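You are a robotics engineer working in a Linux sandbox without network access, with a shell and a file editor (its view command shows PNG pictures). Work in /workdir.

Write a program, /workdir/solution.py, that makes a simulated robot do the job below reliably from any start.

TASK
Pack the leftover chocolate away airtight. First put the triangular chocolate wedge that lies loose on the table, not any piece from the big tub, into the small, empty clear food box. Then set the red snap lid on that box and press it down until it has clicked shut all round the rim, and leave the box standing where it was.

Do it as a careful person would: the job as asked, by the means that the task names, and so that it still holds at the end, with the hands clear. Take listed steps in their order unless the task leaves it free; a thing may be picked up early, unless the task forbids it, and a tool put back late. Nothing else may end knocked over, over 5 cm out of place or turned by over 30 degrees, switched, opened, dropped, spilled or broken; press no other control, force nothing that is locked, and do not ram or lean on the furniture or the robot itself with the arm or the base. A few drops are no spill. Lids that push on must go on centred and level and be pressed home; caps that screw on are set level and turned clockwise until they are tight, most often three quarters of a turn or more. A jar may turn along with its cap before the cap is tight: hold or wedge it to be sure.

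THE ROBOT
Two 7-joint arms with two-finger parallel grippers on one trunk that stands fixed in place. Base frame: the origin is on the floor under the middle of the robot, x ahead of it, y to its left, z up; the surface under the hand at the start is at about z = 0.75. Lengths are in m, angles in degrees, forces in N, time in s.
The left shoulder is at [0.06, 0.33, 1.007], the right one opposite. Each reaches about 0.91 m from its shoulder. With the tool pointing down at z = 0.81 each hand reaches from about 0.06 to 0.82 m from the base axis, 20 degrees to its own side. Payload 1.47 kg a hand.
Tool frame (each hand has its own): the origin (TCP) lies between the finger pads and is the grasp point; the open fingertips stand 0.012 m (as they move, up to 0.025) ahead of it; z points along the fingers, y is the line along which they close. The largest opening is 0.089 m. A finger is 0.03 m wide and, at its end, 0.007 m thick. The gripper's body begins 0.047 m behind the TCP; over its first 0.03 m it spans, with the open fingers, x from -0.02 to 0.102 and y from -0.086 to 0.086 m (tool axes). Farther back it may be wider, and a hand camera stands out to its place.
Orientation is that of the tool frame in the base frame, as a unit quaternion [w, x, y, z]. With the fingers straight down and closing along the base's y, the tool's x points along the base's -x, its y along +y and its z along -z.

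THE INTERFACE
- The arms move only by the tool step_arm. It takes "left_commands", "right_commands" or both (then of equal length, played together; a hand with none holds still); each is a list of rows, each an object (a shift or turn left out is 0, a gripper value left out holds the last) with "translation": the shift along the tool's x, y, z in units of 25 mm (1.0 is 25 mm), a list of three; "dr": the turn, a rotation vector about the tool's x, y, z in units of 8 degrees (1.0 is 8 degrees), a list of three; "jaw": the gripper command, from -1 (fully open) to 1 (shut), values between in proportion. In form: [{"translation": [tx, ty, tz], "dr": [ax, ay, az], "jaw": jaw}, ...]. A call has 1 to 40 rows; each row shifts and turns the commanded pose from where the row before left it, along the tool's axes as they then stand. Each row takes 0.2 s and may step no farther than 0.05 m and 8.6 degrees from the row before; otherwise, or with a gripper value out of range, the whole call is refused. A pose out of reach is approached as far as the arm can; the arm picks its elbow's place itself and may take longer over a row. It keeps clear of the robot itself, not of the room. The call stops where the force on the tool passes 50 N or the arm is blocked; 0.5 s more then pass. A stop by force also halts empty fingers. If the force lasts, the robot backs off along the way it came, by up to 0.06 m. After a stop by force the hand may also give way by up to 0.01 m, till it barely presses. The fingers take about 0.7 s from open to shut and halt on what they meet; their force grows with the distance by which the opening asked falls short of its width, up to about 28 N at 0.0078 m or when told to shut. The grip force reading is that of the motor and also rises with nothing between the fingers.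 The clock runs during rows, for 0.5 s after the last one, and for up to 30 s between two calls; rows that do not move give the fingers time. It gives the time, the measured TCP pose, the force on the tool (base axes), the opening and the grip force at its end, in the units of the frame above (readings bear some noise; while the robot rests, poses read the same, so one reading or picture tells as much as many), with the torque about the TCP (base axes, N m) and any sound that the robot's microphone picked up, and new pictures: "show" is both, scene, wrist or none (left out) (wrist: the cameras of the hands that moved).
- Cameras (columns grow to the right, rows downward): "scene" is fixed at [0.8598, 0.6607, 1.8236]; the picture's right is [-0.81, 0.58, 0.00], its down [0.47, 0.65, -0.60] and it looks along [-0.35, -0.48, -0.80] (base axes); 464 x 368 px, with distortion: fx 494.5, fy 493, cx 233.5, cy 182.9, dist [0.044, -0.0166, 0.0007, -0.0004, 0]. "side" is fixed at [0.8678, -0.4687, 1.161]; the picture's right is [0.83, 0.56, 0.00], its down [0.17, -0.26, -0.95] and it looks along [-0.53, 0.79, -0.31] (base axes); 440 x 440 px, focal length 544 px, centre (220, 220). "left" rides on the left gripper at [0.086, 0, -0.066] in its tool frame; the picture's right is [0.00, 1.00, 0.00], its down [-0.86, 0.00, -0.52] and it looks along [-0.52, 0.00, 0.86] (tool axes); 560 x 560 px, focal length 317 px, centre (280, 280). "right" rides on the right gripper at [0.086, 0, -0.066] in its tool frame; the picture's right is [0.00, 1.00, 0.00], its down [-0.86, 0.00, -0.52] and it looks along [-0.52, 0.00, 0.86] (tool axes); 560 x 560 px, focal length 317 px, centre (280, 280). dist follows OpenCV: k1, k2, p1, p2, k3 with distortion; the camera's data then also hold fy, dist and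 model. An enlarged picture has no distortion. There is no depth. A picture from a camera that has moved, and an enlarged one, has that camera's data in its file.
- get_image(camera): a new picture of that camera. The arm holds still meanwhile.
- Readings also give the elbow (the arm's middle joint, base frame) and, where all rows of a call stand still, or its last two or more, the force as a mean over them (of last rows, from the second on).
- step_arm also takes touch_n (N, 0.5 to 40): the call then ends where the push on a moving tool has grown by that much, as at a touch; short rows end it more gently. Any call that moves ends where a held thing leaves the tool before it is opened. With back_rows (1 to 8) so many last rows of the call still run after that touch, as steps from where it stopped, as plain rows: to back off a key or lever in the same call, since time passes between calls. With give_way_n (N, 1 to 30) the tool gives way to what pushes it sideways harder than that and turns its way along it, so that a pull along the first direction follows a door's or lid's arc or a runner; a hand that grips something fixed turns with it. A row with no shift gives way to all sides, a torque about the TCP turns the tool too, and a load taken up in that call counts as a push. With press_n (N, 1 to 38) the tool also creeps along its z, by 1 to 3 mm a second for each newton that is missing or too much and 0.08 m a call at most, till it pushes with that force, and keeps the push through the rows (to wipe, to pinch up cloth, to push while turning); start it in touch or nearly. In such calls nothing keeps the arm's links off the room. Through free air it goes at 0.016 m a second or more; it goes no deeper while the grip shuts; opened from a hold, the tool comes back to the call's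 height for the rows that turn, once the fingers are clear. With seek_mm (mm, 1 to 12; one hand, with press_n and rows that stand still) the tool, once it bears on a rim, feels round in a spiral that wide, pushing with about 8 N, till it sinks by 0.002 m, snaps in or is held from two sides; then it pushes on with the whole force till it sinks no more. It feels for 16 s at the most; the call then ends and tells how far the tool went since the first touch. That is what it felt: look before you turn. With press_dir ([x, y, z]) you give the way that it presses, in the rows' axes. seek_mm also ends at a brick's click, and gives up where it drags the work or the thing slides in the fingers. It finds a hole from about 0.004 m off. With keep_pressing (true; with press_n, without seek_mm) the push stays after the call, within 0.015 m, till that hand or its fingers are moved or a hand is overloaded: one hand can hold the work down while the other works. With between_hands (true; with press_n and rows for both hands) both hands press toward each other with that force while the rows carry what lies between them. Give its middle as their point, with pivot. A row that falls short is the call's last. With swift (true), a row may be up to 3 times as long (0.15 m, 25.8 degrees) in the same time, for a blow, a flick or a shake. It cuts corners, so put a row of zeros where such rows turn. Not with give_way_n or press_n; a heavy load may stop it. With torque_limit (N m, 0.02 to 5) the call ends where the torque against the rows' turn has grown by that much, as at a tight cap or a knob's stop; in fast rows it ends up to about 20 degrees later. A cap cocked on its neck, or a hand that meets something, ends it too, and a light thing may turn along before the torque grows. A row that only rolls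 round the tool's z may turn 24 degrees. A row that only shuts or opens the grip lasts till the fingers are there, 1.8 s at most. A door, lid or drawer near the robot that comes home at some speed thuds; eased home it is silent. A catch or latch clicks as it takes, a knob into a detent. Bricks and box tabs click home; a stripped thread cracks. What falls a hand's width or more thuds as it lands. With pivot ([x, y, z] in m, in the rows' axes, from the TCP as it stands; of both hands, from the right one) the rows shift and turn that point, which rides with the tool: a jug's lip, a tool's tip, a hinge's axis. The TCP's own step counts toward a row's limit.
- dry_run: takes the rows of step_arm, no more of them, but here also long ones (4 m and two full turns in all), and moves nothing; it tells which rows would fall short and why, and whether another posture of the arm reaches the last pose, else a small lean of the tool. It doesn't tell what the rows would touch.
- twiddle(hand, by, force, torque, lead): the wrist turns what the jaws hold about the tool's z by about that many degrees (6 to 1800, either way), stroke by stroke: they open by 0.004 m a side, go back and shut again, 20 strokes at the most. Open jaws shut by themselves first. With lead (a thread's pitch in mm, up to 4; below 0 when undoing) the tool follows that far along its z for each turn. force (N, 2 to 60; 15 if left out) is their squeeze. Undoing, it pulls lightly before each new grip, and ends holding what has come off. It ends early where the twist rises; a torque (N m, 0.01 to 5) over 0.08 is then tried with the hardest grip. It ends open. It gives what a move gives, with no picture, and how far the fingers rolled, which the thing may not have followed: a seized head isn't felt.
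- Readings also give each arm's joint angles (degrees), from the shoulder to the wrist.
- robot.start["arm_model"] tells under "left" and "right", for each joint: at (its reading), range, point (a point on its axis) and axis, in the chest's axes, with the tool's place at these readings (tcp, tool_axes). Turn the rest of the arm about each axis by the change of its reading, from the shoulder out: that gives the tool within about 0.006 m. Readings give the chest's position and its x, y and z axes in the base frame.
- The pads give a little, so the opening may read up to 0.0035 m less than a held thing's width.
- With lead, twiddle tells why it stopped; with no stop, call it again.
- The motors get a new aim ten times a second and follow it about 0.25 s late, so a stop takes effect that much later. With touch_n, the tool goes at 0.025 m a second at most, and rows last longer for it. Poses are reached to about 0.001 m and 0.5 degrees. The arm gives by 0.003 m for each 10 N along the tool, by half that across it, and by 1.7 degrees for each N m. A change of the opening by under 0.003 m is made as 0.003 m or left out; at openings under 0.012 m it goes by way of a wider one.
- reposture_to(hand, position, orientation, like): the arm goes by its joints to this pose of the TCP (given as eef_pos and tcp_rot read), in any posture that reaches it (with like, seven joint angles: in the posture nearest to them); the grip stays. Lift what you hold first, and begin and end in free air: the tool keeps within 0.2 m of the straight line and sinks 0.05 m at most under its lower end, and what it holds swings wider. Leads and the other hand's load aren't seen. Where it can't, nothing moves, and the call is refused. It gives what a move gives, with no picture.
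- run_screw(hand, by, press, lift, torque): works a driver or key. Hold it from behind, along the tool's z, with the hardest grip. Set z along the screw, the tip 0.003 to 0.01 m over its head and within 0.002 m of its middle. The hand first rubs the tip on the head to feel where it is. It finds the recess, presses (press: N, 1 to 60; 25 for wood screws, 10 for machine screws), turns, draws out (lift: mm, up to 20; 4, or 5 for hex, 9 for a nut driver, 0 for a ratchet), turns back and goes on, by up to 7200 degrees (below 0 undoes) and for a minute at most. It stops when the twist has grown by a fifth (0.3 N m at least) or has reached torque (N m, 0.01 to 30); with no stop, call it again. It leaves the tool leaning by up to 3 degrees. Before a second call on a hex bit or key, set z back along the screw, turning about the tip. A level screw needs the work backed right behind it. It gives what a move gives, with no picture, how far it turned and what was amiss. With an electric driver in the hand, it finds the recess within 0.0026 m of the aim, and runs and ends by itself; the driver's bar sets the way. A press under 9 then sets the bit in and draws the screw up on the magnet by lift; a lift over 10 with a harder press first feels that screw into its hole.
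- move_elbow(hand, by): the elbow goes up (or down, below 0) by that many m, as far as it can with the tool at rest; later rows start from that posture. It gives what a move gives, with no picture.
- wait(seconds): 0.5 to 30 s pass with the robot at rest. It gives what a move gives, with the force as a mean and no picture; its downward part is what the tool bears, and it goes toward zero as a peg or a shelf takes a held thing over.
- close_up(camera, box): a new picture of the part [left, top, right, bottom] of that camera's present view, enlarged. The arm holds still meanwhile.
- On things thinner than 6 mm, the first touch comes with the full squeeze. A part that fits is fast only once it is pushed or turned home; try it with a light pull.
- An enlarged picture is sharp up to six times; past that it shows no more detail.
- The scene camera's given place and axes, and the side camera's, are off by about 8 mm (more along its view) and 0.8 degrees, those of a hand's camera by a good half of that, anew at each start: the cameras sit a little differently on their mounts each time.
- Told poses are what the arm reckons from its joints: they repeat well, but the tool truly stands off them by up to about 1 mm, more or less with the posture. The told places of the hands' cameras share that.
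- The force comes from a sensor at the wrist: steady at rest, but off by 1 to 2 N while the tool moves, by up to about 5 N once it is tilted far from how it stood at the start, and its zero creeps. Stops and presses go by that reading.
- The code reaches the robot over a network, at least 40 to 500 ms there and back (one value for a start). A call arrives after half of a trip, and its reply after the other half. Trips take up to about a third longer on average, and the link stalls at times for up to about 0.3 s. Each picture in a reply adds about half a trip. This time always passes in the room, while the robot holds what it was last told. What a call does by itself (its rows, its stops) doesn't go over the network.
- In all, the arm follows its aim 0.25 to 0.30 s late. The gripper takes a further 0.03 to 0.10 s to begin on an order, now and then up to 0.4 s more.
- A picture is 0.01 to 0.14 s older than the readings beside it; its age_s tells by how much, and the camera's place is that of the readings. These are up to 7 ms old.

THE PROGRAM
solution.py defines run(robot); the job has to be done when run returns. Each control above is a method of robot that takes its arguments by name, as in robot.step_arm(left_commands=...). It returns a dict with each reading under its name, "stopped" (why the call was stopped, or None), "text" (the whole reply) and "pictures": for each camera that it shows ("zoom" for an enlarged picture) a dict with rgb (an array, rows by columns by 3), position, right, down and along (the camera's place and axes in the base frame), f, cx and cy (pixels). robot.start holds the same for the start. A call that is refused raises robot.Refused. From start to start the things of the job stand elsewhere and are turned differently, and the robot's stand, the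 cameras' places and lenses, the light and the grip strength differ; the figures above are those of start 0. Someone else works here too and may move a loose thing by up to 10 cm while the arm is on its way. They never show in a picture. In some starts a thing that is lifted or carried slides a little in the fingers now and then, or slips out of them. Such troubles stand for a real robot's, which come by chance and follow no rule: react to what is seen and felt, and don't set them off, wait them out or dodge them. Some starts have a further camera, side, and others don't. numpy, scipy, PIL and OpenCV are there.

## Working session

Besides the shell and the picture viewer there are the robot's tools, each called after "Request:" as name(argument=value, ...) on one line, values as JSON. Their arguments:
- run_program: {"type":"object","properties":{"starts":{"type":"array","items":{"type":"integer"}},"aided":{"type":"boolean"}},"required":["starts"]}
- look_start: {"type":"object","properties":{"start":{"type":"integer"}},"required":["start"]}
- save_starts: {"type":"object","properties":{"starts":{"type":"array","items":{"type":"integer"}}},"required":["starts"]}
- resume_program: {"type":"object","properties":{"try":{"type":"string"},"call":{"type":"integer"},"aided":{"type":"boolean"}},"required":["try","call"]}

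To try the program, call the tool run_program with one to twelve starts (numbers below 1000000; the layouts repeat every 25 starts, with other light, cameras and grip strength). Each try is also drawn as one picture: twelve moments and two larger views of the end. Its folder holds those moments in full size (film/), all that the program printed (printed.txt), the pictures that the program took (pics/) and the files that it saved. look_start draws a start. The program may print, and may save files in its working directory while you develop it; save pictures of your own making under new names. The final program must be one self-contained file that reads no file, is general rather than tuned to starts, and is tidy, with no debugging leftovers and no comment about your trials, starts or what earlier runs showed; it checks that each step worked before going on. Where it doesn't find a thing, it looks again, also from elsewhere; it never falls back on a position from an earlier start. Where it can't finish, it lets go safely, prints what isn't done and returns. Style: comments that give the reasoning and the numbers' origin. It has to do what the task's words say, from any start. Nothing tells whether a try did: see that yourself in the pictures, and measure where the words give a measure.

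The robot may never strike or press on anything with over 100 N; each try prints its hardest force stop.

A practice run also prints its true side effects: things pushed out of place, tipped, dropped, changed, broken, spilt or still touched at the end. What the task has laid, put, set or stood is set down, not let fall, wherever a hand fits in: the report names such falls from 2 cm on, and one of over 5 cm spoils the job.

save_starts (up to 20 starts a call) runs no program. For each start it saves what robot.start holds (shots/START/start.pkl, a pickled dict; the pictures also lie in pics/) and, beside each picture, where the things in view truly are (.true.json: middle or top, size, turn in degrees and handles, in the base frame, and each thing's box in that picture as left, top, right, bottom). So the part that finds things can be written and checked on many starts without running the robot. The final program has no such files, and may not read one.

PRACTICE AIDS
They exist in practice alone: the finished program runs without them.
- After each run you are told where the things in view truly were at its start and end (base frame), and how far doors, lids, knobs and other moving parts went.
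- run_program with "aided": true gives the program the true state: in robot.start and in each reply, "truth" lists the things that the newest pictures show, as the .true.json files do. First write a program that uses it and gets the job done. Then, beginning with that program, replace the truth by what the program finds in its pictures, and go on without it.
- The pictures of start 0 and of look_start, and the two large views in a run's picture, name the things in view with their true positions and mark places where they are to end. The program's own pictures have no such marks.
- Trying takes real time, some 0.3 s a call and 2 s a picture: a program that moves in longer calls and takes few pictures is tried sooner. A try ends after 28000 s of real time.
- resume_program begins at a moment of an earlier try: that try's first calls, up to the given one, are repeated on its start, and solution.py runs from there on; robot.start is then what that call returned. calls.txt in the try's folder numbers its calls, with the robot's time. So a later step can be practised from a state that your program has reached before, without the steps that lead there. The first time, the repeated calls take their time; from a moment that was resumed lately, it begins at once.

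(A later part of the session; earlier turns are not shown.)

```bash
cd /workdir && cat src/2_sight.py
```

```text
# ------------------------------------------------------------------------------------------ seeing

ROAM = 0.13   # someone may move a thing by 0.1 m, and a dropped thing slides a little
# The ways in which a lid may lie on the box or lean on it: turns about its length and its width.
LEANS = [(roll, 0) for roll in (0, 40, -40, 90, -90, 140, -140, 180)] + [(0, 20), (0, -20)]

Sighting = namedtuple("Sighting", "pose seen support colour mount")


class Eye:
    """What is known of one hand's camera: its offset from the told place, and its colour cast."""

    def __init__(self):
        self.mount, self.doubt, self.gain = np.eye(4), MOUNTED, None

    def balanced(self, rgb):
        """The picture in true colours; the nearly grey parts of the first picture give the cast."""
        rgb = rgb.astype(np.float32)
        if self.gain is None:
            pixels = rgb.reshape(-1, 3)
            brightest = pixels.max(1)
            grey = pixels[(np.ptp(pixels, axis=1) < 0.35 * brightest) & (brightest > 20) & (brightest < 240)]
            cast = np.median(grey / grey.mean(1, keepdims=True), axis=0) if len(grey) else np.ones(3)
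            self.gain = (1 / cast).astype(np.float32)
        return rgb * self.gain


class View:
    """One picture from a hand's camera, with a mask of what the hand itself does not hide."""

    def __init__(self, eye, picture, tool, opening):
        self.eye, self.rgb = eye, eye.balanced(picture["rgb"])
        axes = Rotation.from_matrix(np.c_[picture["right"], picture["down"], picture["along"]])
        self.told = frame(picture["position"], axes.as_matrix())
        self.focal, self.centre = picture["f"], np.array([picture["cx"], picture["cy"]]) - 0.5
        self.free = np.zeros(self.rgb.shape[:2], np.uint8)
        self.free[3:-3, 3:-3] = 1
        # Beyond x = 0.04 the gripper's body is the camera itself.
        self.hide(finger_corners(opening) + [np.minimum(PALM, [0.04, 1, 1])], tool, 0.002 + eye.doubt[0])

    @property
    def camera(self):
        return self.told @ self.eye.mount

    def pixels(self, local):
        """Where points in the camera's frame show."""
        return self.centre + self.focal * local[..., :2] / np.maximum(local[..., 2:], 0.005)

    def project(self, points):
        return self.pixels(carried(inv(self.camera), points))

    def hide(self, parts, pose, margin):
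        """Mask convex parts that are in the way; the margin is sized for things 0.1 m from the lens."""
        for part in parts:
            hull = cv2.convexHull(np.round(self.project(carried(pose, part))).astype(np.int32))
            cv2.fillConvexPoly(self.free, hull, 0)
            cv2.polylines(self.free, [hull], True, 0, int(2 * margin * self.focal / 0.1) + 1)

    def sample(self, pixels):
        """The colours at a table of pixels, and which of them are in free view."""
        where = pixels.astype(np.float32)
        return (cv2.remap(self.rgb, where, None, cv2.INTER_LINEAR, borderMode=cv2.BORDER_REPLICATE),
                cv2.remap(self.free, where, None, cv2.INTER_NEAREST) > 0)


def outline(parts, flatten, spacing):
    """Evenly spaced points on the silhouette of some convex parts under the projection `flatten`,
    with the silhouette's outward normals."""
    hulls, points, normals = [], [], []
    for part in parts:
        flat = flatten(part)
        order = cv2.convexHull(flat.astype(np.float32), returnPoints=False).ravel()
        corners, ring = flat[order], part[np.r_[order, order[0]]]
        sides = np.roll(corners, -1, axis=0) - corners
        outward = sides[:, ::-1] * [1, -1] / np.maximum(norm(sides, axis=1, keepdims=True), 1e-12)
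        run = np.r_[0, np.cumsum(norm(np.diff(ring, axis=0), axis=1))]
        marks = np.arange(spacing / 2, run[-1], spacing)
        points.append(np.column_stack([np.interp(marks, run, column) for column in ring.T]))
        normals.append(outward[np.searchsorted(run, marks) - 1])
        hulls.append((outward, (outward * corners).sum(1)))
    for i, j in itertools.permutations(range(len(hulls)), 2):
        uncovered = (flatten(points[i]) @ hulls[j][0].T > hulls[j][1]).any(1)
        points[i], normals[i] = points[i][uncovered], normals[i][uncovered]
    return np.vstack(points), np.vstack(normals)


def match_edges(view, thing, relative, reach, least=2.5):
    """Seek the thing's edge across its expected outline, `reach` m but `least` pixels to either side.

    Gives, for the outline's points in free view: the point, its normal, the pixel of the best edge,
    whether there is an edge at all; and the share of the outline that is in view."""
    points, normals = outline(thing.parts, lambda part: view.pixels(carried(relative, part)), 0.003)
    local = carried(relative, points)
    pixels, scale = view.pixels(local), view.focal / np.maximum(local[:, 2], 0.02)
    limits = np.maximum(reach * scale, least)
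    steps = np.arange(-np.ceil(limits.max()) - 3, np.ceil(limits.max()) + 3.1, 0.5)
    lines = pixels[:, None] + steps[:, None] * normals[:, None]
    # Three parallel profiles even out the grain.
    samples = [view.sample(lines + side * normals[:, None, ::-1] * [1, -1]) for side in (-1.5, 0, 1.5)]
    strength, free = thing.edge(sum(colours for colours, _ in samples) / 3), samples[1][1]
    # Of two like edges the nearer is the likelier.
    nearness = np.maximum(1 - (steps / limits[:, None]) ** 2, 0) ** 0.5
    best = np.clip(np.argmax(strength * nearness * free, axis=1), 1, len(steps) - 2)
    before, peak, after = (strength[np.arange(len(best)), best + k] for k in (-1, 0, 1))
    vertex = np.clip((before - after) / np.minimum(before - 2 * peak + after, -1e-6), -2, 2) / 4
    found = pixels + (steps[best] + vertex)[:, None] * normals
    real = (peak > 2) & (peak > 0.9 * np.maximum(before, after)) & (np.abs(steps[best]) < limits)
    seen = free[:, len(steps) // 2]
    return points[seen], normals[seen], found[seen], real[seen], seen.mean()


def fit(views, thing, guess, freedom, reach=0.005):
    """Move the thing from `guess` till its outline lies on the edges in all views (of one camera).

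    Gauss-Newton on the thing's pose, the camera's mount and a small error of each arm posture, each
    held by its own standard deviation.  The search narrows from `reach` to a millimetre, and edges
    that do not agree with the rest lose their weight."""
    eye = views[0].eye
    # The wedge is too small and too rough to tell anything about the mount.
    spread = np.concatenate([freedom, CALIBRATED if thing is WEDGE else eye.doubt] + [POSTURE] * len(views))
    state, origin = np.zeros(len(spread)), shift(*guess[:3, 3])
    attitude = inv(origin) @ guess

    def relative(i):
        camera = views[i].camera @ nudge(state[6:12] + state[12 + 6 * i:18 + 6 * i])
        return inv(camera) @ origin @ nudge(state[:6]) @ attitude

    def misses(i, points, normals, found):
        """How far (m) each point lies outside its edge, and the direction in which that grows."""
        local = carried(relative(i), points)
        miss = ((views[i].pixels(local) - found) * normals).sum(1) * local[:, 2] / views[i].focal
        return miss, np.c_[normals, -(normals * local[:, :2]).sum(1) / local[:, 2]], local

    for span in np.r_[reach, np.geomspace(reach, 4 * thing.roughness, 5)]:
        matches = [match_edges(view, thing, relative(i), span) for i, view in enumerate(views)]
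        for _ in range(3):
            stiffness, pull = np.diag(spread ** -2.0), -state / spread ** 2
            for i, (points, normals, found, real, _) in enumerate(matches):
                miss, way, local = misses(i, points, normals, found)
                base_way = way @ views[i].camera[:3, :3].T
                slope = np.zeros((len(miss), len(state)))
                slope[:, :6] = np.c_[base_way, np.radians(np.cross(carried(attitude, points), base_way))]
                slope[:, 6:12] = slope[:, 12 + 6 * i:18 + 6 * i] = -np.c_[way, np.radians(np.cross(local, way))]
                weight = real / ((span / 3) ** 2 + miss ** 2)
                stiffness += slope.T @ (slope * weight[:, None])
                pull -= slope.T @ (weight * miss)
            state += np.linalg.solve(stiffness, pull)

    seen, support, colour = [], [], []
    for i, view in enumerate(views):
        # Sought widely enough that a random pattern would seldom offer an edge just in the right place.
        points, normals, found, real, share = match_edges(view, thing, relative(i), 0.004, 5)
        miss, _, local = misses(i, points, normals, found)
        pixel = local[:, 2] / view.focal
        close = np.abs(miss) < np.maximum(2.5 * thing.roughness, pixel)
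        inward = np.multiply.outer([0.0025, 0.006, 0.009], normals / pixel[:, None])
        seen.append(share)
        support.append((real & close).mean() if share else 0)
        colour.append(thing.suits(*view.sample(view.pixels(local) - inward)[0]).mean() if share else 0)
    return Sighting(origin @ nudge(state[:6]) @ attitude, min(seen), min(support), min(colour),
                    eye.mount @ nudge(state[6:12]))


def convincing(sighting, seen=0.6):
    """Enough of the outline is in view, most of that lies on edges, and the colour within is right."""
    return sighting.seen >= seen and sighting.support >= 0.65 and sighting.colour >= 0.6


def candidates(view, thing, rests, floor, middle, radius):
    """The likeliest places for a thing that rests at height `floor`, within `radius` of `middle`.

    The picture is laid onto the level of the thing's top, where the thing has its true size.  There
    its silhouette is slid, in all turns, over maps of the edges of each direction and of its colour.
    The silhouette changes with the line of sight, so it is worked out anew for each tile."""
    cell, border, level, lens = 0.002, 55, floor + thing.top, view.camera[:3, 3]
    count = int(radius / cell)
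    ticks = np.arange(-count - border, count + border + 1) * cell
    xs, ys = np.meshgrid(middle[0] + ticks, middle[1] + ticks, indexing="ij")
    fine = view.project(np.dstack([cv2.resize(grid, None, fx=2, fy=2) for grid in (xs, ys)]
                                  + [np.full((2 * len(ticks),) * 2, level)]))
    colours, free = view.sample(fine)
    colours = cv2.resize(colours, xs.shape, interpolation=cv2.INTER_AREA)
    free = cv2.erode(free[::2, ::2].astype(np.uint8), np.ones((3, 3))) > 0
    levels = thing.level(colours)
    fall_x, fall_y = (-cv2.Sobel(levels, cv2.CV_32F, *order).reshape(levels.shape) / 8 for order in ((0, 1), (1, 0)))
    maps = []
    for angle in np.radians(np.arange(0, 360, 15)):
        across = thing.step(fall_x * np.cos(angle) + fall_y * np.sin(angle))
        lengthwise = norm(fall_y * np.cos(angle) - fall_x * np.sin(angle), axis=-1)
        edge = np.maximum(across - 2 * lengthwise, 0)
        edge = edge / (edge + 4)
        maps.append(np.where(free, (edge + cv2.dilate(edge, np.ones((3, 3)))) / 2, 0.2).astype(np.float32))
    coloured = thing.colour(colours) * free
    maps.append(np.where(free, coloured, 0.3).astype(np.float32))

    best, side = [], int(thing.tile / cell)
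    starts = range(border, len(ticks) - border, side)
    for i, j in itertools.product(starts, starts):
        rows, columns = (min(side, len(ticks) - border - start) for start in (i, j))
        if coloured[i:i + rows, j:j + columns].sum() * cell ** 2 < 0.0001:
            continue
        centre = np.array([xs[i + rows // 2, 0], ys[0, j + columns // 2]])
        for rest, yaw in itertools.product(rests, thing.yaws):
            pose = shift(*centre, floor) @ turn(z=yaw) @ rest

            def flatten(part):
                rays = carried(pose, part) - lens
                return (lens[:2] + rays[:, :2] * (level - lens[2]) / rays[:, 2:] - centre) / cell

            points, normals = outline(thing.parts, flatten, 0.006)
            marks = flatten(points)
            if np.abs(marks).max() >= border - 1:
                continue
            kinds = np.round(bearing(normals.T) / 15).astype(int) % 24

            def mean_over(offsets, layers):
                return sum(maps[layer][i + a:i + a + rows, j + b:j + b + columns]
                           for (a, b), layer in zip(np.round(offsets).astype(int), layers)) / len(offsets)

            inside = (marks[::3] + marks.mean(0)) / 2
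            score = mean_over(marks, kinds) * mean_over(inside, itertools.repeat(-1))
            a, b = np.unravel_index(score.argmax(), score.shape)
            best.append((score[a, b], shift(xs[i + a, 0] - centre[0], ys[0, j + b] - centre[1]) @ pose))
    chosen = []
    for _, pose in sorted(best, key=lambda entry: -entry[0]):
        if all(apart(pose, other) > 0.02 or norm(turn_of(inv(other) @ pose)) > 25 for other in chosen):
            chosen.append(pose)
            if len(chosen) == 3 + 2 * len(rests):
                break
    return chosen


def red_patches(view, middle, radius):
    """Poses for a lid that may lie at any height or lean on the box, from the red patches in the picture.

    A patch's length tells how far off it is; its slope is tried in several ways and left to a wide fit."""
    red = cv2.morphologyEx((LID.colour(view.rgb) > 0.5) * view.free, cv2.MORPH_OPEN, np.ones((3, 3)))
    for contour in cv2.findContours(red, cv2.RETR_EXTERNAL, cv2.CHAIN_APPROX_NONE)[0]:
        lens, pixels = view.camera[:3, 3], contour[:, 0]
        rays = np.c_[(pixels - view.centre) / view.focal, np.ones(len(pixels))] @ view.camera[:3, :3].T
        flat = lens[:2] + rays[:, :2] * (TABLE + LID_TOP - lens[2]) / np.minimum(rays[:, 2:], -0.1)
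        centre, sides, angle = cv2.minAreaRect(flat.astype(np.float32))
        scale = 2 * LID_SIZE[0] / max(*sides, 0.01)
        if 0.6 < scale < 1.2 and norm(np.subtract(centre, middle[:2])) < radius + 0.03:
            top = shift(*lens + scale * (np.r_[centre, TABLE + LID_TOP] - lens))
            for roll, pitch in LEANS:
                guess = top @ turn(z=angle + 90 * np.argmax(sides)) @ turn(roll, pitch) @ shift(z=-0.02)
                yield fit([view], LID, guess, 3 * FREE, 0.02).pose


def best_fit(view, thing, guesses, seen):
    """The best convincing sighting that any of the guesses leads to, or None."""
    # Until the camera is calibrated, things may look a few per cent too large or too small.
    sightings = [fit([view], thing, guess, thing.freedom, 0.005 + view.eye.doubt[2] / 2) for guess in guesses]
    return max((s for s in sightings if convincing(s, seen)), key=lambda s: s.support * s.seen ** 0.5, default=None)


def locate(view, thing, middle, radius, floor=TABLE, fallen=False, seen=0.6):
    """Search for the thing within `radius` of `middle`."""
    guesses = candidates(view, thing, thing.rests if fallen else thing.rests[:1], floor, middle, radius)
    if thing is LID:
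        guesses += red_patches(view, middle, radius)
    return best_fit(view, thing, guesses, seen)


def follow(view, thing, place):
    """Find a mostly hidden thing again that was last seen at `place`.

    The fit is begun from all round that place, since a single one may stick at a stronger edge nearby."""
    steps = (0, 0.006, -0.006)
    return (best_fit(view, thing, [place @ shift(x, y) for x in steps for y in steps], 0.2)
            or locate(view, thing, place[:2, 3], ROAM, seen=0.25))
```

```bash
cd /workdir && cat src/3_hand.py src/4_plan.py
```

```text
# ------------------------------------------------------------------------------------------ moving

CLEAR = TABLE + 0.13      # with the TCP this high, the fingertips pass 0.04 over the closed box
STILL = {"translation": [0, 0, 0]}

Load = namedtuple("Load", "thing pose width")   # what a hand holds, where in the tool frame, how wide


class Arm:
    """One arm's geometry, to tell beforehand whether a pose is within easy reach."""

    def __init__(self, start, side):
        model = start["arm_model"][side]
        chest = frame(start["chest position"], np.transpose(start["chest axes"]))
        axes = np.array(model["axis"]) @ chest[:3, :3].T
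        self.axes, self.points = axes / norm(axes, axis=1, keepdims=True), carried(chest, model["point"])
        self.rest, self.limits = np.radians(model["at"]), np.radians(model["range"])
        self.tool = chest @ frame(model["tcp"], Rotation.from_matrix(np.transpose(model["tool_axes"])).as_matrix())
        self.shoulder = self.points[0]

    def azimuth(self, point):
        return bearing(point - self.shoulder)

    def attitude(self, pose):
        """The tool's tilt from straight down (a rotation vector) and its yaw.

        The last joint cannot pass the place where the camera faces the shoulder, so the yaw is counted
        from there: between two such yaws the wrist always turns the permitted way round."""
        axis = np.cross([0, 0, -1], pose[:3, 2])
        tilt = axis / max(norm(axis), 1e-9) * (180 - slant(pose))
        yaw, azimuth = bearing((turn(*-tilt) @ pose @ DOWN)[:3, 0]), self.azimuth(pose[:3, 3])
        return np.r_[tilt, azimuth + (yaw - azimuth) % 360]

    def forward(self, joints):
        """The tool's pose and the joints' points and axes at these joint angles."""
        moved, points, axes = np.eye(4), [], []
        rotations = Rotation.from_rotvec(self.axes * (joints - self.rest)[:, None]).as_matrix()
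        for point, axis, rotation in zip(self.points, self.axes, rotations):
            points.append(carried(moved, point))
            axes.append(moved[:3, :3] @ axis)
            moved = moved @ frame(point - rotation @ point, rotation)
        return moved @ self.tool, np.array(points), np.array(axes)

    def posture(self, pose):
        """Joint angles for the pose with the elbow up, or None if the elbow would be within 20 degrees
        of straight or the last joint within 20 degrees of its stop."""
        sense, azimuth = np.sign(self.axes[0, 2]), self.azimuth(pose[:3, 3])
        roll = self.attitude(pose)[3] - azimuth - 180
        joints = np.radians([sense * azimuth, 23, 0, 110, 0, 86, -sense * roll])
        for _ in range(30):
            tool, points, axes = self.forward(joints)
            # Damped least squares; a radian counts as 0.3 m, and the upper arm is kept untwisted.
            error = np.r_[pose[:3, 3] - tool[:3, 3], 0.3 * np.radians(turn_of(pose @ inv(tool))), -0.02 * joints[2]]
            slope = np.vstack([np.cross(axes, tool[:3, 3] - points).T, 0.3 * axes.T, 0.02 * np.eye(7)[2]])
            step = np.linalg.solve(slope.T @ slope + 1e-4 * np.eye(7), slope.T @ error)
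            joints = np.clip(joints + step / max(1, np.abs(step).max() / 0.3), *self.limits.T)
            if np.abs(step).max() < 0.002:
                break
        joints = np.degrees(joints)
        easy = norm(error[:6]) < 0.001 and joints[3] > 20 and abs(joints[6]) < 155 and abs(roll) < 155
        return joints if easy else None

    def reaches(self, *poses):
        return all(self.posture(pose) is not None for pose in poses)


def at_height(pose, z):
    return shift(z=z - pose[2, 3]) @ pose


def row(before, after):
    """The row of step_arm from one pose to the next: its units are 25 mm and 8 degrees."""
    step = inv(before) @ after
    return {"translation": (step[:3, 3] / 0.025).tolist(), "dr": (turn_of(step) / 8).tolist()}


class Hand:
    """One hand with its arm and camera."""

    def __init__(self, robot, side):
        self.robot, self.side, self.arm, self.eye = robot, side, Arm(robot.start, side), Eye()
        self.load, self.clicked, self.unwound = None, False, False
        # It waits out at its own side, clear of the other arm's work.
        self.home = shift(0.35, np.copysign(0.5, self.arm.shoulder[1]), TABLE + 0.3) @ turn(z=180) @ DOWN
        self.note(robot.start)

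    def note(self, reply):
        """Take over the readings of a reply."""
        w, x, y, z = reply[f"{self.side}_tcp_rot"]
        self.pose = frame(reply[f"{self.side}_eef_pos"], Rotation.from_quat([x, y, z, w]).as_matrix())
        self.opening = reply[f"{self.side}_gripper_width"]
        self.clicked |= "snap" in str(reply.get("heard"))
        return reply

    def play(self, rows, **options):
        """Run rows, 40 to a call.  Tells why they were stopped, if they were."""
        stopped = None
        for first in range(0, len(rows), 40):
            commands = {f"{self.side}_commands": rows[first:first + 40]}
            stopped = self.note(self.robot.step_arm(**commands, **options))["stopped"]
            if stopped:
                break
        if self.load and (self.opening < self.load.width / 2 - 0.002 or "left the tool" in str(stopped)):
            load, self.load = self.load, None
            raise Slip(load.thing, self.pose @ load.pose)
        return stopped

    def path(self, start, goal, stride, twist):
        """Tool poses along a straight line.

        A load turns about its own middle and takes its tilt round with it, so that a level one stays
        level; its lowest point keeps to a straight course."""
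        pivot = shift(*self.load.pose[:3, 3]) if self.load else np.eye(4)
        ends = np.array([np.r_[(pose @ pivot)[:3, 3], self.arm.attitude(pose)] for pose in (start, goal)])
        if self.load:
            ends[:, 3:6] = [carried(turn(z=-end[6]), end[3:6]) for end in ends]
        change = ends[1] - ends[0]
        count = int(max(norm(change[:3]) / stride, (norm(change[3:6]) + abs(change[6])) / twist)) + 1
        ways = np.linspace(*ends, count + 1)
        if not self.load:
            return [shift(*way[:3]) @ turn(*way[3:6]) @ turn(z=way[6]) @ DOWN for way in ways]
        thing, held, _ = self.load
        heights = np.linspace(foot(thing, start @ held), foot(thing, goal @ held), count + 1)
        return [lifted(thing, shift(*way[:3]) @ turn(z=way[6]) @ turn(*way[3:6]) @ DOWN @ inv(pivot) @ held, height)
                @ inv(held) for way, height in zip(ways, heights)]

    def rows(self, start, goal, stride, twist):
        poses = self.path(start, goal, stride, twist)
        return [row(*pair) for pair in zip(poses, poses[1:])]

    def move(self, goal, stride=None, via=()):
        """Go to the goal in straight lines through free air, gently if loaded.  A row of rest at each
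        corner lets the arm, which follows 0.25 s late, come round it."""
        usual, twist = (0.022, 6) if self.load else (0.035, 7.5)
        for stops in ([*via, goal], [goal]):
            stopped = self.play([step for leg in zip([self.pose] + stops, stops)
                                 for step in self.rows(*leg, stride or usual, twist) + [STILL]])
            if stopped:
                raise Setback(f"the {self.side} hand was stopped: {stopped}")
            if norm((inv(goal) @ self.pose)[:3, 3]) < 0.003 and norm(turn_of(inv(goal) @ self.pose)) < 1.5:
                return
        # Its posture has drifted against a limit; the next empty journey sets it anew.
        self.unwound = False
        raise Setback(f"the {self.side} hand fell short")

    def rise(self):
        if self.pose[2, 3] < CLEAR - 0.005:
            self.move(at_height(self.pose, CLEAR), 0.012)

    def travel(self, goal):
        """Take the empty hand to the goal, over all that stands on the table."""
        self.rise()
        if not self.unwound:
            self.unwind()
        self.move(at_height(goal, max(goal[2, 3], CLEAR)))
        if goal[2, 3] < CLEAR - 0.002 and self.feel(goal, 0.004):
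            raise Setback(f"the {self.side} hand met something on its way down")

    def unwind(self):
        """Go home by the joints, to the posture from which all planned poses are reached."""
        x, y, z, w = Rotation.from_matrix(self.home[:3, :3]).as_quat().tolist()
        self.unwound = True
        if self.pose[2, 3] < self.home[2, 3] - 0.1:
            self.move(shift(*(self.pose[:3, 3] + self.home[:3, 3]) / 2) @ frame([0, 0, 0], self.pose[:3, :3]))
        try:
            self.note(self.robot.reposture_to(hand=self.side, position=self.home[:3, 3].tolist(),
                                              orientation=[w, x, y, z], like=self.arm.posture(self.home).tolist()))
        except self.robot.Refused:
            self.move(self.home)

    def park(self):
        if not self.unwound or norm(self.pose - self.home) > 0.02:
            self.travel(self.home)

    def feel(self, goal, stride=0.002, twist=0.5):
        """Creep to the goal till the hand meets 2 N.  Tells whether it met something.

        The arm gives by 2 mm under that force, so a sure touch needs a goal well beyond it."""
        for _ in range(4):
            before = self.pose
            if not self.play(self.rows(self.pose, goal, stride, twist), touch_n=2):
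                return False
            # The moving sensor errs by as much: only a second stop in the same place is a touch.
            if norm((inv(before) @ self.pose)[:3, 3]) < 0.001:
                break
        return True

    def grip(self, *openings):
        """Bring the fingers to these openings in turn, with a short rest at each."""
        jaws = np.clip(1 - 2 * np.array(openings) / FULL_OPENING, -1, 1).tolist()
        self.play([step for jaw in jaws for step in ({"jaw": jaw}, STILL)])

    def viewpoint(self, target, distance, spin=180, lean=0):
        """A pose that frames the target from that distance, or None.

        With spin 180 the camera is on the hand's outer side; with lean 0 it looks straight down.  Where
        that is out of reach, the whole view is tipped back toward the shoulder."""
        for back in (0, 10, 20, 30, 40):
            pose = (shift(*target) @ turn(z=self.arm.azimuth(target)) @ turn(y=-back) @ turn(z=spin) @ turn(y=-lean)
                    @ shift(z=distance) @ DOWN @ turn(y=GAZE) @ shift(*-CAMERA[:3, 3]))
            if pose[2, 3] > CLEAR and self.arm.reaches(pose):
                return pose
        return None

    def look(self, target=None, radius=0.0):
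        """A picture; enlarged to show `radius` round the target, if one is given."""
        if target is None:
            picture = self.robot.get_image(camera=self.side)["pictures"][self.side]
        else:
            lens = self.robot.start["pictures"][self.side]
            local, size = carried(inv(self.pose @ CAMERA), target), np.array(lens["rgb"].shape[1::-1])
            half = min(lens["f"] * radius / local[2], size.min() / 2)
            middle = np.clip([lens["cx"], lens["cy"]] + lens["f"] * local[:2] / local[2], half, size - half)
            box = np.r_[middle - half, middle + half].astype(int).tolist()
            picture = self.robot.close_up(camera=self.side, box=box)["pictures"]["zoom"]
        return View(self.eye, picture, self.pose, self.opening)


# ---------------------------------------------------------------------------------------- planning

# Things are carried with their foot just over the table or the rim, so that a slip is a short fall.
LOW, HIGH = TABLE + 0.012, TABLE + RIM + 0.014
BOX_FLOOR = 0.004             # top of the box's floor
BOX_ROOM = np.array([(0.0715, 0.035), (0.0753, 0.0401)])   # half sizes within the box, at floor and rim
SEATED = 0.042                # height of the lid's foot when it lies loose on the box
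HOVER = 0.045                 # from so far back the hand takes a last look before it grips
SPARE = 0.012                 # so much the fingers open to let the wedge go

# The tool's pose in the thing's frame, the opening to approach with, the width when held, a cost, and
# how the thing will turn in the tool's frame as the fingers close.
Grip = namedtuple("Grip", "pose opening width cost settle", defaults=[np.eye(4)])
# `spot` is where the thing is to lie; `relay` tells that this is only a stop on its way to the box.
Plan = namedtuple("Plan", "hand grip spot relay")


def wedge_grips(place):
    """Between a flank and the opposite corner or, if it stands on a flank, by its faces.

    Tilting the tool about the closing line gains up to 0.06 m of reach."""
    ways = [(np.r_[0, 0, WEDGE_THICKNESS / 2], np.r_[0, 0, 1], WEDGE_THICKNESS)]
    for outward, distance, far in wedge_sides():
        width = distance - far @ outward
        ways.append((np.r_[far + outward * width / 2, WEDGE_THICKNESS / 2], np.r_[outward, 0], width))
    for (middle, axis, width), half_turn, tilt in itertools.product(ways, (90, -90), (0, 8, 16, 22)):
        across = place[:3, :3] @ axis
        if abs(across[2]) < 0.3:
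            tool = shift(*carried(place, middle)) @ turn(z=bearing(across) + half_turn) @ DOWN @ turn(y=tilt)
            # The pads' lower part, 0.01 from their tips, bears on the wedge; the tips stay 4 mm up.
            tool = tool @ shift(z=0.01 - fingertip(width))
            lowest = carried(tool, finger_corners(width)[0])[:, 2].min()
            yield Grip(inv(place) @ shift(z=foot(WEDGE, place) + 0.004 - lowest) @ tool, width + 0.02, width, tilt / 8)


def lid_grips(place):
    """The lid is wider than the jaws open, so they pinch its 12 mm wide border on a long side, with the
    inner finger standing on the panel.

    For reach alone they may pinch off the middle, best toward the camera, or pitch about the closing line
    and stand on a corner.  On the upper border of a leaning lid the tool may also lag behind the lid's
    slope by up to 24 degrees: the closing pads then swing the lid square to themselves."""
    slides, pitches = ((0, 0), (0.03, 0.5), (-0.03, 1.5)), (0, 8, -8, 16, -16, 24, -24)
    for side, half_turn, (slide, cost), pitch in itertools.product((1, -1), (0, 180), slides, pitches):
        square = (shift(0, side * (LID_SIZE[1] - 0.007), PANEL + 0.015 * np.sin(np.radians(abs(pitch))))
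                  @ turn(z=half_turn) @ DOWN @ shift(x=slide) @ turn(y=pitch) @ shift(z=-fingertip(0.028)))
        notch, slope = shift(0, side * (LID_SIZE[1] - 0.012), PANEL), np.degrees(np.arcsin(side * place[2, 1]))
        for lag in (0, 8, 16, 24):
            if lag <= max(slope, 0):
                pose = notch @ turn(x=-side * lag) @ inv(notch) @ square
                # A high border is easier to get at than a low one.
                yield Grip(pose, 0.028, 0.012, cost + lag / 8 + abs(pitch) / 4 + max(-slope, 0) / 10,
                           inv(square) @ pose)


def overturned(lid):
    return slant(lid) > 75


def tab_grips():
    """A lid that has landed on its back is taken by a tab, with the pads' lower corner 3 mm off the panel.

    To turn it over, the tool starts pitched by 62 degrees over one long side, camera uppermost.  Where
    there is no room for that, a steeper grip first brings the lid into the open."""
    for end, side, (pitch, cost) in itertools.product((1, -1), (1, -1), ((62, 0), (0, 8), (30, 9))):
        tool = (shift(end * 0.082, side * 0.011, 0.018) @ turn(z=-90 * side) @ turn(y=pitch)
                @ shift(x=0.015, z=-fingertip(0.026)))
        yield Grip(tool, 0.026, 0.0035, cost)


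def tab_spots(stop, grip):
    """How a lid that is held by a tab may be left at the stop: still on its back or, if the grip allows,
    on a long edge and 22 degrees past upright.  From 12 degrees on it sinks the right way up."""
    if slant(grip.pose) < 45:
        return [stop @ turn(z=half_turn) @ LID.rests[1] for half_turn in (0, 180)]
    side = np.sign(grip.pose[1, 3])
    hinge = shift(0, -side * LID_SIZE[1], SKIRT_FOOT)
    return [lifted(LID, stop @ turn(z=yaw) @ hinge @ turn(x=side * 68) @ inv(hinge), TABLE)
            for yaw in range(0, 360, 30)]


def finger_points(opening):
    """Points on the fingers' edges, close enough together to test them against other things."""
    return np.vstack([np.linspace(part[:4], part[4:], 4).reshape(-1, 3) for part in finger_corners(opening)])


def hand_points(opening):
    return np.vstack([finger_points(opening), PALM, WRIST])


def wedge_spot(box, tool, held, width, angle):
    """Where the wedge lies in the box if the closing line is `angle` off the box's length and wedge and
    fingers are centred between the walls; and the gap that is then left to the walls."""
    level = turn(z=angle - bearing(tool[:3, 1])) @ frame([0, 0, 0], tool[:3, :3])
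    corners = carried(level @ held, WEDGE.parts[0])
    points = np.vstack([corners, carried(level, finger_points(width + SPARE))])
    lift = BOX_FLOOR - corners[:, 2].min()
    points = points[points[:, 2] + lift < RIM + 0.002]
    walls = BOX_ROOM[0] + (BOX_ROOM[1] - BOX_ROOM[0]) * (points[:, 2:] + lift) / RIM
    ahead, behind = (walls - points[:, :2]).min(0), (walls + points[:, :2]).min(0)
    return box @ shift(*(ahead - behind) / 2, lift) @ level @ held, (ahead + behind).min() / 2


def spots(thing, box, tool, held, width):
    """The poses in which the thing may end in or on the box, each with a cost."""
    if thing is LID:
        return [(box @ shift(z=SEATED) @ turn(z=half_turn), 0) for half_turn in (0, 180)]
    options = [wedge_spot(box, tool, held, width, half_turn + angle)
               for half_turn, angle in itertools.product((0, 180), (0, 10, -10, 20, -20))]
    # A gap of 8 mm is ample; each millimetre less costs as much as 4 degrees of tilt.
    return [(spot, max(0.008 - gap, 0) * 500) for spot, gap in options if gap > 0.002]


def room(thing, places, points):
    """How far these points are from the box and the lid, leaving out the thing that is being handled."""
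    return min((gap_to(other, places[other], points) for other in (BOX, LID)
                if other is not thing and other in places), default=1.0)


def route(hand, goal, places):
    """The corners of the loaded hand's way to the tool pose `goal`, which is clear of the rim's height.

    From the table it goes low and does its turning there, as far as the way is clear by 0.02 m."""
    thing, held, width = hand.load
    points = np.vstack([carried(held, np.vstack(thing.parts)), hand_points(width)])

    def over(tool, height):
        return lifted(thing, tool @ held, height) @ inv(held)

    if foot(thing, hand.pose @ held) > HIGH - 0.005:
        return []
    way = ((goal - hand.pose) @ held)[:2, 3]
    for short in np.linspace(0, 1, 25) if foot(thing, hand.pose @ held) < LOW else []:
        first, last = over(hand.pose, LOW), over(shift(*-short * way) @ goal, LOW)
        if (all(room(thing, places, carried(tool, points)) > 0.02 for tool in hand.path(first, last, 0.02, 10))
                and hand.arm.reaches(last, over(last, HIGH))):
            return [first, last, over(last, HIGH)]
    return [over(hand.pose, HIGH)]


def standoffs(hand, spot, held):
    """The poses within reach from which the camera sees the box past the pinched side of the lid.

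    Rolling the lid opens that view while its middle stays well over the box, where it would come to
    no harm if it fell.  The second pose shows more, the third needs less reach."""
    side = np.sign(inv(held)[1, 3])
    tools = [lifted(LID, spot @ shift(y=-side * distance) @ turn(x=-side * roll), HIGH) @ inv(held)
             for distance, roll in ((0.02, 10), (0.038, 10), (0.02, 22))]
    return [tool for tool in tools if hand.arm.reaches(tool)]


def strain(hand, tool):
    """A cost for poses near the end of the arm's reach or of the wrist's turn."""
    roll = hand.arm.attitude(tool)[3] - hand.arm.azimuth(tool[:3, 3]) - 180
    return max(norm(tool[:2, 3] - hand.arm.shoulder[:2]) - 0.62, 0) * 10 + max(abs(roll) - 110, 0) / 40


def best_spot(hand, thing, tool, held, options):
    """The cheapest of the options that the hand reaches from the pose `tool`, and its cost, or None."""
    def cost(option):
        """Half a turn of the wrist costs as much as 8 degrees of tilt."""
        end = option[0] @ inv(held)
        return option[1] + strain(hand, end) + abs(hand.arm.attitude(end)[3] - hand.arm.attitude(tool)[3]) / 180

    for spot, extra in sorted(options, key=cost):
        if (hand.arm.reaches(lifted(thing, spot, HIGH) @ inv(held), spot @ inv(held))
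                and (foot(thing, spot) < TABLE + SEATED / 2 or standoffs(hand, spot, held))):
            return spot, cost((spot, extra))
    return None


def plan_move(hands, thing, places, tried, stop=None):
    """The best way for one hand to bring the thing to the box, or to a stop on the table; or None.

    A grip that was tried before has not led anywhere, so another is preferred."""
    def clearance(tool, opening):
        points = carried(tool, hand_points(opening))
        return room(thing, places, points) if points[:, 2].min() > TABLE + 0.001 else 0

    place, best, least = places[thing], None, np.inf
    over = thing is LID and overturned(place)
    if over and stop is None:
        return None
    grips = tab_grips() if over else lid_grips(place) if thing is LID else wedge_grips(place)
    for grip, hand in itertools.product(sorted(grips, key=lambda grip: grip.cost), hands):
        tool, held = place @ grip.pose, grip.settle @ inv(grip.pose)
        gap = clearance(tool, grip.opening)
        cost = (grip.cost + strain(hand, tool) + max(0.01 - gap, 0) * 500
                + sum(2 for earlier in tried if norm(earlier - tool) < 0.02))
        if cost >= least or gap < 0.003 or not hand.arm.reaches(
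                tool, tool @ shift(z=-HOVER), lifted(thing, tool @ held, HIGH) @ inv(held)):
            continue
        if stop is None:
            options = spots(thing, places[BOX], tool, held, grip.width)
        else:
            ways = tab_spots(stop, grip) if over else [stop, stop @ turn(z=180)] if thing is LID else [stop]
            options = [(spot, 0) for spot in ways if clearance(spot @ inv(held), grip.opening) > 0.01
                       and room(thing, places, carried(spot, np.vstack(thing.parts))) > 0.02]
        found = best_spot(hand, thing, tool, held, options)
        if found and cost + found[1] < least:
            best, least = Plan(hand, grip, found[0], stop is not None), cost + found[1]
    return best


def plan_relay(givers, takers, thing, places, tried, origin):
    """Where the thing cannot go to the box in one grip, it is first laid where a hand can take it from.

    That stop lies on the line from its origin to the box, since the table is known to be there."""
    way = places[BOX][:2, 3] - origin[:2, 3]
    for share in (0.3, 0.15, 0.45, 0, 0.6):
        stop = shift(*share * way) @ origin
        plan = plan_move(givers, thing, places, tried, stop)
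        if plan and plan_move(takers, thing, {**places, thing: stop}, []):
            return plan
    return None
```

```bash
cd /workdir && head -c 29000 src/5_job.py
```

```text
# ----------------------------------------------------------------------------------------- the job

ATTEMPTS = 30   # steps in all; the job takes three if nothing goes wrong
PRESSES = (22, 30, 38)   # harder and harder till the lid clicks; push fits take up to 30 N
PATIENCE = 4    # so often in a row may the same thing go wrong, slips aside
# Points of the table to look down on: (hand, x, y, spin).  The first two see all that the hands reach,
# the others see it again from elsewhere.
STATIONS = ((0, 0.58, 0.33, 180), (1, 0.58, -0.12, 180), (1, 0.62, 0.08, 150), (0, 0.62, 0.12, 210),
            (0, 0.55, 0.55, 150), (1, 0.5, -0.35, 210), (0, 0.45, 0.2, 120), (1, 0.42, 0.0, 240))


def top_of(thing, place):
    return carried(place, [0, 0, thing.top])


def flat(place):
    """The same place and heading, level on the table."""
    return shift(*place[:2, 3], TABLE) @ turn(z=bearing(place[:3, 0]))


def seated(lid):
    """Whether the lid is down round the rim: with its skirt on the rim it would lie 9 mm higher."""
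    heights = carried(lid, rounded_loop(*LID_SIZE, 0))[:, 2] - TABLE - SEATED
    return not overturned(lid) and -0.009 < heights.min() and heights.max() < 0.0045


class Job:
    def __init__(self, robot):
        self.robot, self.hands = robot, [Hand(robot, side) for side in ("left", "right")]
        self.hand = self.hands[0]
        self.stations = itertools.cycle(STATIONS)
        self.places = {}       # where each thing was last seen
        self.origins = {}      # where each thing was first seen
        self.tried = []        # tool poses at which a grip has been tried
        self.source = None     # the tool pose at which the load was taken
        self.handled = set()   # things that have been taken, and may since lie any way up
        self.unsure = False    # whether the lid may have moved in a setback
        self.packed = self.shut = False

    def use(self, hand):
        """One hand works at a time."""
        for other in self.hands:
            if other is not hand:
                other.park()
        self.hand = hand

    # ---- finding things

    def view_of(self, target, distance, spin=180, lean=0, radius=0.0):
        """A picture of the target, or None if the working hand cannot look at it so."""
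        pose = self.hand.viewpoint(target, distance, spin, lean)
        if pose is None:
            return None
        self.hand.travel(pose)
        return self.hand.look(target if radius else None, radius)

    def survey(self, *things):
        """Look over the table till all these things have a known place.

        Each survey goes on from where the last one ended, so that a misleading view is not repeated."""
        for count in range(len(STATIONS)):
            missing = [thing for thing in things if thing not in self.places]
            if not missing:
                return
            index, x, y, spin = next(self.stations)
            self.use(self.hands[index])
            view = self.view_of(np.array([x, y, TABLE]), 0.45, spin)
            for thing in missing if view else []:
                sighting = locate(view, thing, (x, y), 0.3, fallen=thing in self.handled)
                # A thing that is partly hidden or cut off may be fitted the wrong way round, and a poor
                # match is taken only if three views have shown nothing better.
                if sighting and sighting.seen > 0.85 and (sighting.support >= 0.8 or count >= 3):
                    self.places[thing] = sighting.pose
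                    self.origins.setdefault(thing, sighting.pose)
        for thing in things:
            if thing not in self.places:
                raise Setback(f"the {thing.name} is nowhere to be seen")

    def inspect(self, thing):
        """Look at the thing from close by, and follow it if it has been moved."""
        for distance, spin in ((0.28, 180), (0.33, 150), (0.33, 210)):
            target = top_of(thing, self.places[thing])
            view = self.view_of(target, distance, spin)
            sighting = view and locate(view, thing, target, ROAM, fallen=thing in self.handled)
            if sighting:
                self.places[thing] = sighting.pose
                if sighting.seen > 0.85:
                    return view, sighting
        del self.places[thing]
        raise Setback(f"the {thing.name} is not where it was seen")

    def confirm(self, view, thing, tolerance):
        """Refine the thing's place in a close picture; it must still be where it was."""
        sighting = fit([view], thing, self.places[thing], thing.freedom)
        moves = carried(sighting.pose, thing.parts[0]) - carried(self.places[thing], thing.parts[0])
        if not convincing(sighting, 0.3) or norm(moves, axis=1).mean() > tolerance:
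            raise Setback(f"the {thing.name} has moved")
        self.places[thing] = sighting.pose

    def calibrate(self, thing):
        """Find the working camera's true place: only with that do views from three sides agree."""
        eye = self.hand.eye
        view, sighting = self.inspect(thing)
        views = [view]
        for spin, lean in ((110, 20), (250, 20)):
            eye.mount = sighting.mount
            view = self.view_of(top_of(thing, sighting.pose), 0.24, spin, lean, 0.115)
            if view:
                views.append(view)
                sighting = fit(views, thing, sighting.pose, thing.freedom, 0.011)
                if not convincing(sighting):
                    break
        if len(views) < 2 or not convincing(sighting):
            eye.mount = np.eye(4)
            raise Setback(f"the views of the {thing.name} do not agree")
        eye.mount, eye.doubt, self.places[thing] = sighting.mount, CALIBRATED, sighting.pose

    # ---- taking and leaving

    def plan(self, thing, hands):
        origin = flat(self.origins[LID]) if thing is LID else self.places[WEDGE]
        return (plan_move(hands, thing, self.places, self.tried)
                or plan_relay(hands, self.hands, thing, self.places, self.tried, origin))

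    def take(self, thing):
        """Take the thing in the hand that suits best.  Returns the plan for it."""
        self.survey(BOX, LID, thing)
        # A lid that has fallen on the box hides it; it then reaches higher than the rim.
        hidden = LID in self.handled and carried(self.places[LID], LID.parts[0])[:, 2].max() > TABLE + RIM - 0.01
        plan = self.plan(thing, self.hands)
        if not plan:
            self.places = {BOX: self.places[BOX]} if hidden else {}
            raise Setback(f"no hand can bring the {thing.name} to the box")
        hand = plan.hand
        self.use(hand)
        if hand.eye.doubt is MOUNTED:
            self.calibrate(LID if hidden else BOX)
        self.inspect(thing)
        plan = self.plan(thing, [hand])
        if not plan:
            raise Setback(f"the {thing.name} is out of the {hand.side} hand's reach")
        grip = plan.grip
        hand.grip(grip.opening)
        hand.travel(self.places[thing] @ grip.pose @ shift(z=-HOVER))
        self.confirm(hand.look(), thing, 0.008)

        tool = self.places[thing] @ grip.pose
        by_border = thing is LID and not overturned(self.places[LID])
        self.tried.append(tool)
        if not by_border:
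            hand.feel(tool)
        elif not hand.feel(tool @ shift(z=-0.007), 0.004):
            # A lid that leans on the box gives way before the touch is felt.
            hand.feel(tool @ shift(z=0.0015 if hidden else 0.006), 0.001)
        # On the lid, a finger that missed the panel stands 3.7 mm higher, on the border.
        if (inv(hand.pose) @ tool)[2, 3] > (0.0025 if by_border else 0.008):
            raise Setback(f"the fingers did not get down round the {thing.name}")
        if by_border:
            # A finger that still bore on the panel would tip the lid over its tabs in closing.
            hand.move(hand.pose @ shift(z=-0.001))
        self.confirm(hand.look(), thing, 0.006)
        # Shut in one go, the fingers would flick the light lid's shallow border out from between them.
        hand.grip(*np.linspace(grip.opening, max(grip.width + 0.001, 0.013), 5)[1:], 0)
        if abs(hand.opening - grip.width) > (0.008 if thing is WEDGE else 0.004):
            hand.grip(grip.opening)
            raise Setback(f"the grip on the {thing.name} is wrong")
        self.handled.add(thing)
        hand.load = Load(thing, grip.settle @ inv(hand.pose) @ self.places[thing], hand.opening)
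        self.source = hand.pose
        if norm(turn_of(grip.settle)) > 1:
            # Friction may keep the lid from swinging square in the pads.
            self.look_past_load()
        return plan

    def carry(self, tool):
        self.hand.move(tool, via=route(self.hand, tool, self.places))

    def look_past_load(self):
        """A picture that tells how the load now sits in the fingers, with the load masked out.

        It may have slid down the pads, or swung about their tips."""
        hand = self.hand
        view, (thing, held, width) = hand.look(), hand.load
        tips = shift(*carried(inv(held), [0, 0, fingertip(width)]))
        swings = [size * way for size in (8, 16, 24) for way in np.array([(1, 0), (-1, 0), (0, 1), (0, -1)])]
        for reach, swing in [(0.005, (0, 0)), (0.012, (0, 0))] + [(0.012, swing) for swing in swings]:
            sighting = fit([view], thing, hand.pose @ held @ tips @ turn(*swing) @ inv(tips), FREE, reach)
            if convincing(sighting, 0.3):
                hand.load = Load(thing, inv(hand.pose) @ sighting.pose, width)
                view.hide(thing.parts, sighting.pose, 0.002)
                return view
        raise Setback(f"the {thing.name} has shifted too far in the fingers")

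    def aim(self, spot):
        """Carry the load up to the box and see both in one picture.  Returns where the load is to go."""
        hand, thing = self.hand, self.hand.load.thing
        for _ in range(4):
            held = hand.load.pose
            for tool in standoffs(hand, spot, held) if thing is LID else [lifted(thing, spot, HIGH) @ inv(held)]:
                self.carry(tool)
                sighting = follow(self.look_past_load(), BOX, self.places[BOX])
                if sighting:
                    break
            else:
                break
            moved, self.places[BOX] = apart(sighting.pose, self.places[BOX]), sighting.pose
            _, held, width = hand.load
            found = best_spot(hand, thing, hand.pose, held, spots(thing, sighting.pose, hand.pose, held, width))
            if not found:
                break
            spot = found[0]
            if moved < 0.008:
                return spot
        del self.places[BOX]
        raise Setback("the box is no longer in sight or in reach")

    def let_go(self):
        """Open the fingers just enough, and draw them out upward.

        The arm is sprung by up to 2 mm after a touch; with that left in it, the opening fingers would
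        drag the light things along."""
        hand, (thing, held, width) = self.hand, self.hand.load
        self.places[thing] = hand.pose @ held
        hand.move(shift(z=0.002) @ hand.pose)
        hand.load = None
        hand.grip(width + SPARE)
        # A lid that was stood on edge has sunk against the fingers, which must draw right out from under it.
        hand.move(hand.pose @ shift(z=-0.07 if thing is LID and slant(self.places[LID]) > 45 else -0.01), 0.003)
        hand.rise()

    def set_down(self, place=None):
        """Lower the load, at that place or else right where it is, till it rests on something."""
        hand, (thing, held, _) = self.hand, self.hand.load
        if place is not None:
            self.carry(lifted(thing, place, HIGH) @ inv(held))
        hand.feel(lifted(thing, hand.pose @ held, TABLE - 0.008) @ inv(held), 0.004)
        self.let_go()
        self.inspect(thing)

    # ---- the three steps

    def pack_wedge(self):
        if WEDGE in self.handled and self.check_wedge():
            return
        plan = self.take(WEDGE)
        if plan.relay:
            return self.set_down(plan.spot)
        hand, spot = self.hand, plan.spot
        for _ in range(3):
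            spot = self.aim(spot)
            held = hand.load.pose
            hand.move(lifted(WEDGE, spot, HIGH) @ inv(held))
            hand.feel(shift(z=-0.005) @ spot @ inv(held))
            # It meets the floor early if it has slid down the pads, by 0.019 at the most; stopped
            # higher than that, it has met the rim.
            if (hand.pose @ held)[2, 3] - spot[2, 3] < 0.019:
                return self.let_go()
        raise Setback("the wedge does not go into the box")

    def check_wedge(self):
        """Look whether the wedge lies in the box."""
        self.survey(BOX)
        view, box = self.inspect(BOX)
        sighting = locate(view, WEDGE, box.pose[:2, 3], 0.07, TABLE + BOX_FLOOR, fallen=True)
        self.packed = bool(sighting) and all(np.abs((inv(box.pose) @ sighting.pose)[:2, 3]) < BOX_ROOM[0])
        return self.packed

    def lay_lid(self):
        plan = self.take(LID)
        if plan.relay:
            return self.set_down(plan.spot)
        hand, spot = self.hand, plan.spot
        for _ in range(5):
            spot = self.aim(spot)
            self.hook_on(spot)
            self.look_past_load()
            if seated(hand.pose @ hand.load.pose):
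                self.let_go()
                return self.inspect(LID)
        raise Setback("the lid does not go onto the box")

    def hook_on(self, spot):
        """Lay the lid on as one does by hand: hook the pinched side over the rim, pull it home, which
        squares the light box up with it, then let the far side down.  This allows for 2 mm of error."""
        hand, held = self.hand, self.hand.load.pose
        side = np.sign(inv(held)[1, 3])
        hinge = shift(0, side * RIM_SIZE[1], SKIRT_FOOT)

        def tool(outward, height, roll):
            return spot @ shift(0, side * outward, height) @ hinge @ turn(x=-side * roll) @ inv(hinge) @ inv(held)

        # Seated, the skirt overlaps the rim by 9 mm; 6 mm higher it hooks by 3 mm.  The way ends just over
        # the seat, since a push on one side could jam the lid short of home.
        hand.move(tool(0.002, HIGH - TABLE - SEATED, 7))
        for pose in (tool(0.002, 0.012, 7), tool(0.002, 0.006, 7), tool(-0.0012, 0.006, 7), tool(-0.001, 0.005, 0),
                     tool(-0.0006, 0.001, 0)):
            if hand.feel(pose, 0.002 if pose[2, 3] < hand.pose[2, 3] - 0.015 else 0.0012, 1):
                break

    def clicked(self):
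        return any(hand.clicked for hand in self.hands)

    def press_lid(self):
        """Press the middle of the panel with the shut fingers, then each end, where the tabs are.

        The lid is shut if it has clicked and lies down all round the rim."""
        for along in (0, 0.045, -0.045):
            self.press(along)
        self.inspect(LID)
        self.shut = self.clicked() and seated(self.places[LID])
        if not self.shut:
            raise Setback("the lid is not shut all round")

    def press(self, along):
        point = carried(self.places[LID], [along, 0, PANEL])
        for back, hand in itertools.product((0, 12, 24), sorted(self.hands, key=lambda hand: hand is not self.hand)):
            tool = (shift(*point) @ turn(z=hand.arm.azimuth(point)) @ turn(y=-back) @ turn(z=180) @ DOWN
                    @ shift(z=-fingertip(0)))
            if hand.arm.reaches(at_height(tool, CLEAR), tool):
                break
        else:
            raise Setback("no hand reaches the lid")
        self.use(hand)
        hand.grip(0)
        hand.travel(at_height(tool, CLEAR))
        self.confirm(hand.look(), LID, 0.015)
        if hand.feel(shift(z=0.0035) @ tool, 0.004):
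            raise Setback("the lid lies too high")
        # A lid that is dabbed at catches a millimetre short of home.  So the fingers come on at 1 mm a
        # second, without a bounce, and the push then only grows.
        hand.play(hand.rows(hand.pose, shift(z=-0.005) @ tool, 0.00022, 1))
        for force in PRESSES:
            hand.play([STILL] * 10, press_n=force, press_dir=(-tool[2, :3]).tolist())
            if self.clicked():
                break
        # The arm is sprung by up to 0.025 m.
        hand.play([row(tool, shift(z=0.005) @ tool)] * 8)

    # ---- the whole

    def get_clear(self):
        """Lay what is still held back where it came from, and rise.  If that has failed once, the load
        goes straight down."""
        if self.hand.load:
            source, self.source = self.source, None
            self.set_down(None if source is None else source @ self.hand.load.pose)
        self.hand.rise()

    def step(self):
        """Do whatever comes next."""
        self.get_clear()
        if not self.packed:
            return self.pack_wedge()
        if self.unsure:
            self.unsure = False
            self.inspect(LID)
        self.survey(LID)
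        # A lid that has clicked is never pulled at again: the box would come up with it.
        return self.press_lid() if self.clicked() or seated(self.places[LID]) else self.lay_lid()

    def attempt(self, action):
        """Tells what went wrong in the action, if anything did."""
        try:
            action()
        except (Setback, self.robot.Refused) as setback:
            print(f"Setback: {setback}.")
            if isinstance(setback, Slip):
                self.places[setback.thing] = at_height(setback.pose, TABLE)
            self.unsure = self.packed and LID in self.places
            return setback
        return None

    def work(self):
        troubles = []
        for _ in range(ATTEMPTS):
            setback = self.attempt(self.step)
            troubles = troubles + [str(setback)] if setback and not isinstance(setback, Slip) else []
            if self.shut or (troubles and troubles.count(troubles[-1]) == PATIENCE):
                break
        for _ in range(PATIENCE):
            if not (self.attempt(self.get_clear) or self.attempt(self.hand.park)):
                break


def run(robot):
    job = Job(robot)
    job.work()
    if job.shut:
        print("Done: the wedge is in the box and the lid has clicked shut.")
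    elif job.packed:
        print("Not done: the wedge is in the box, but the lid is not snapped shut on it.")
    else:
        print("Not done: the wedge is not in the box, and the lid is not on it.")
```

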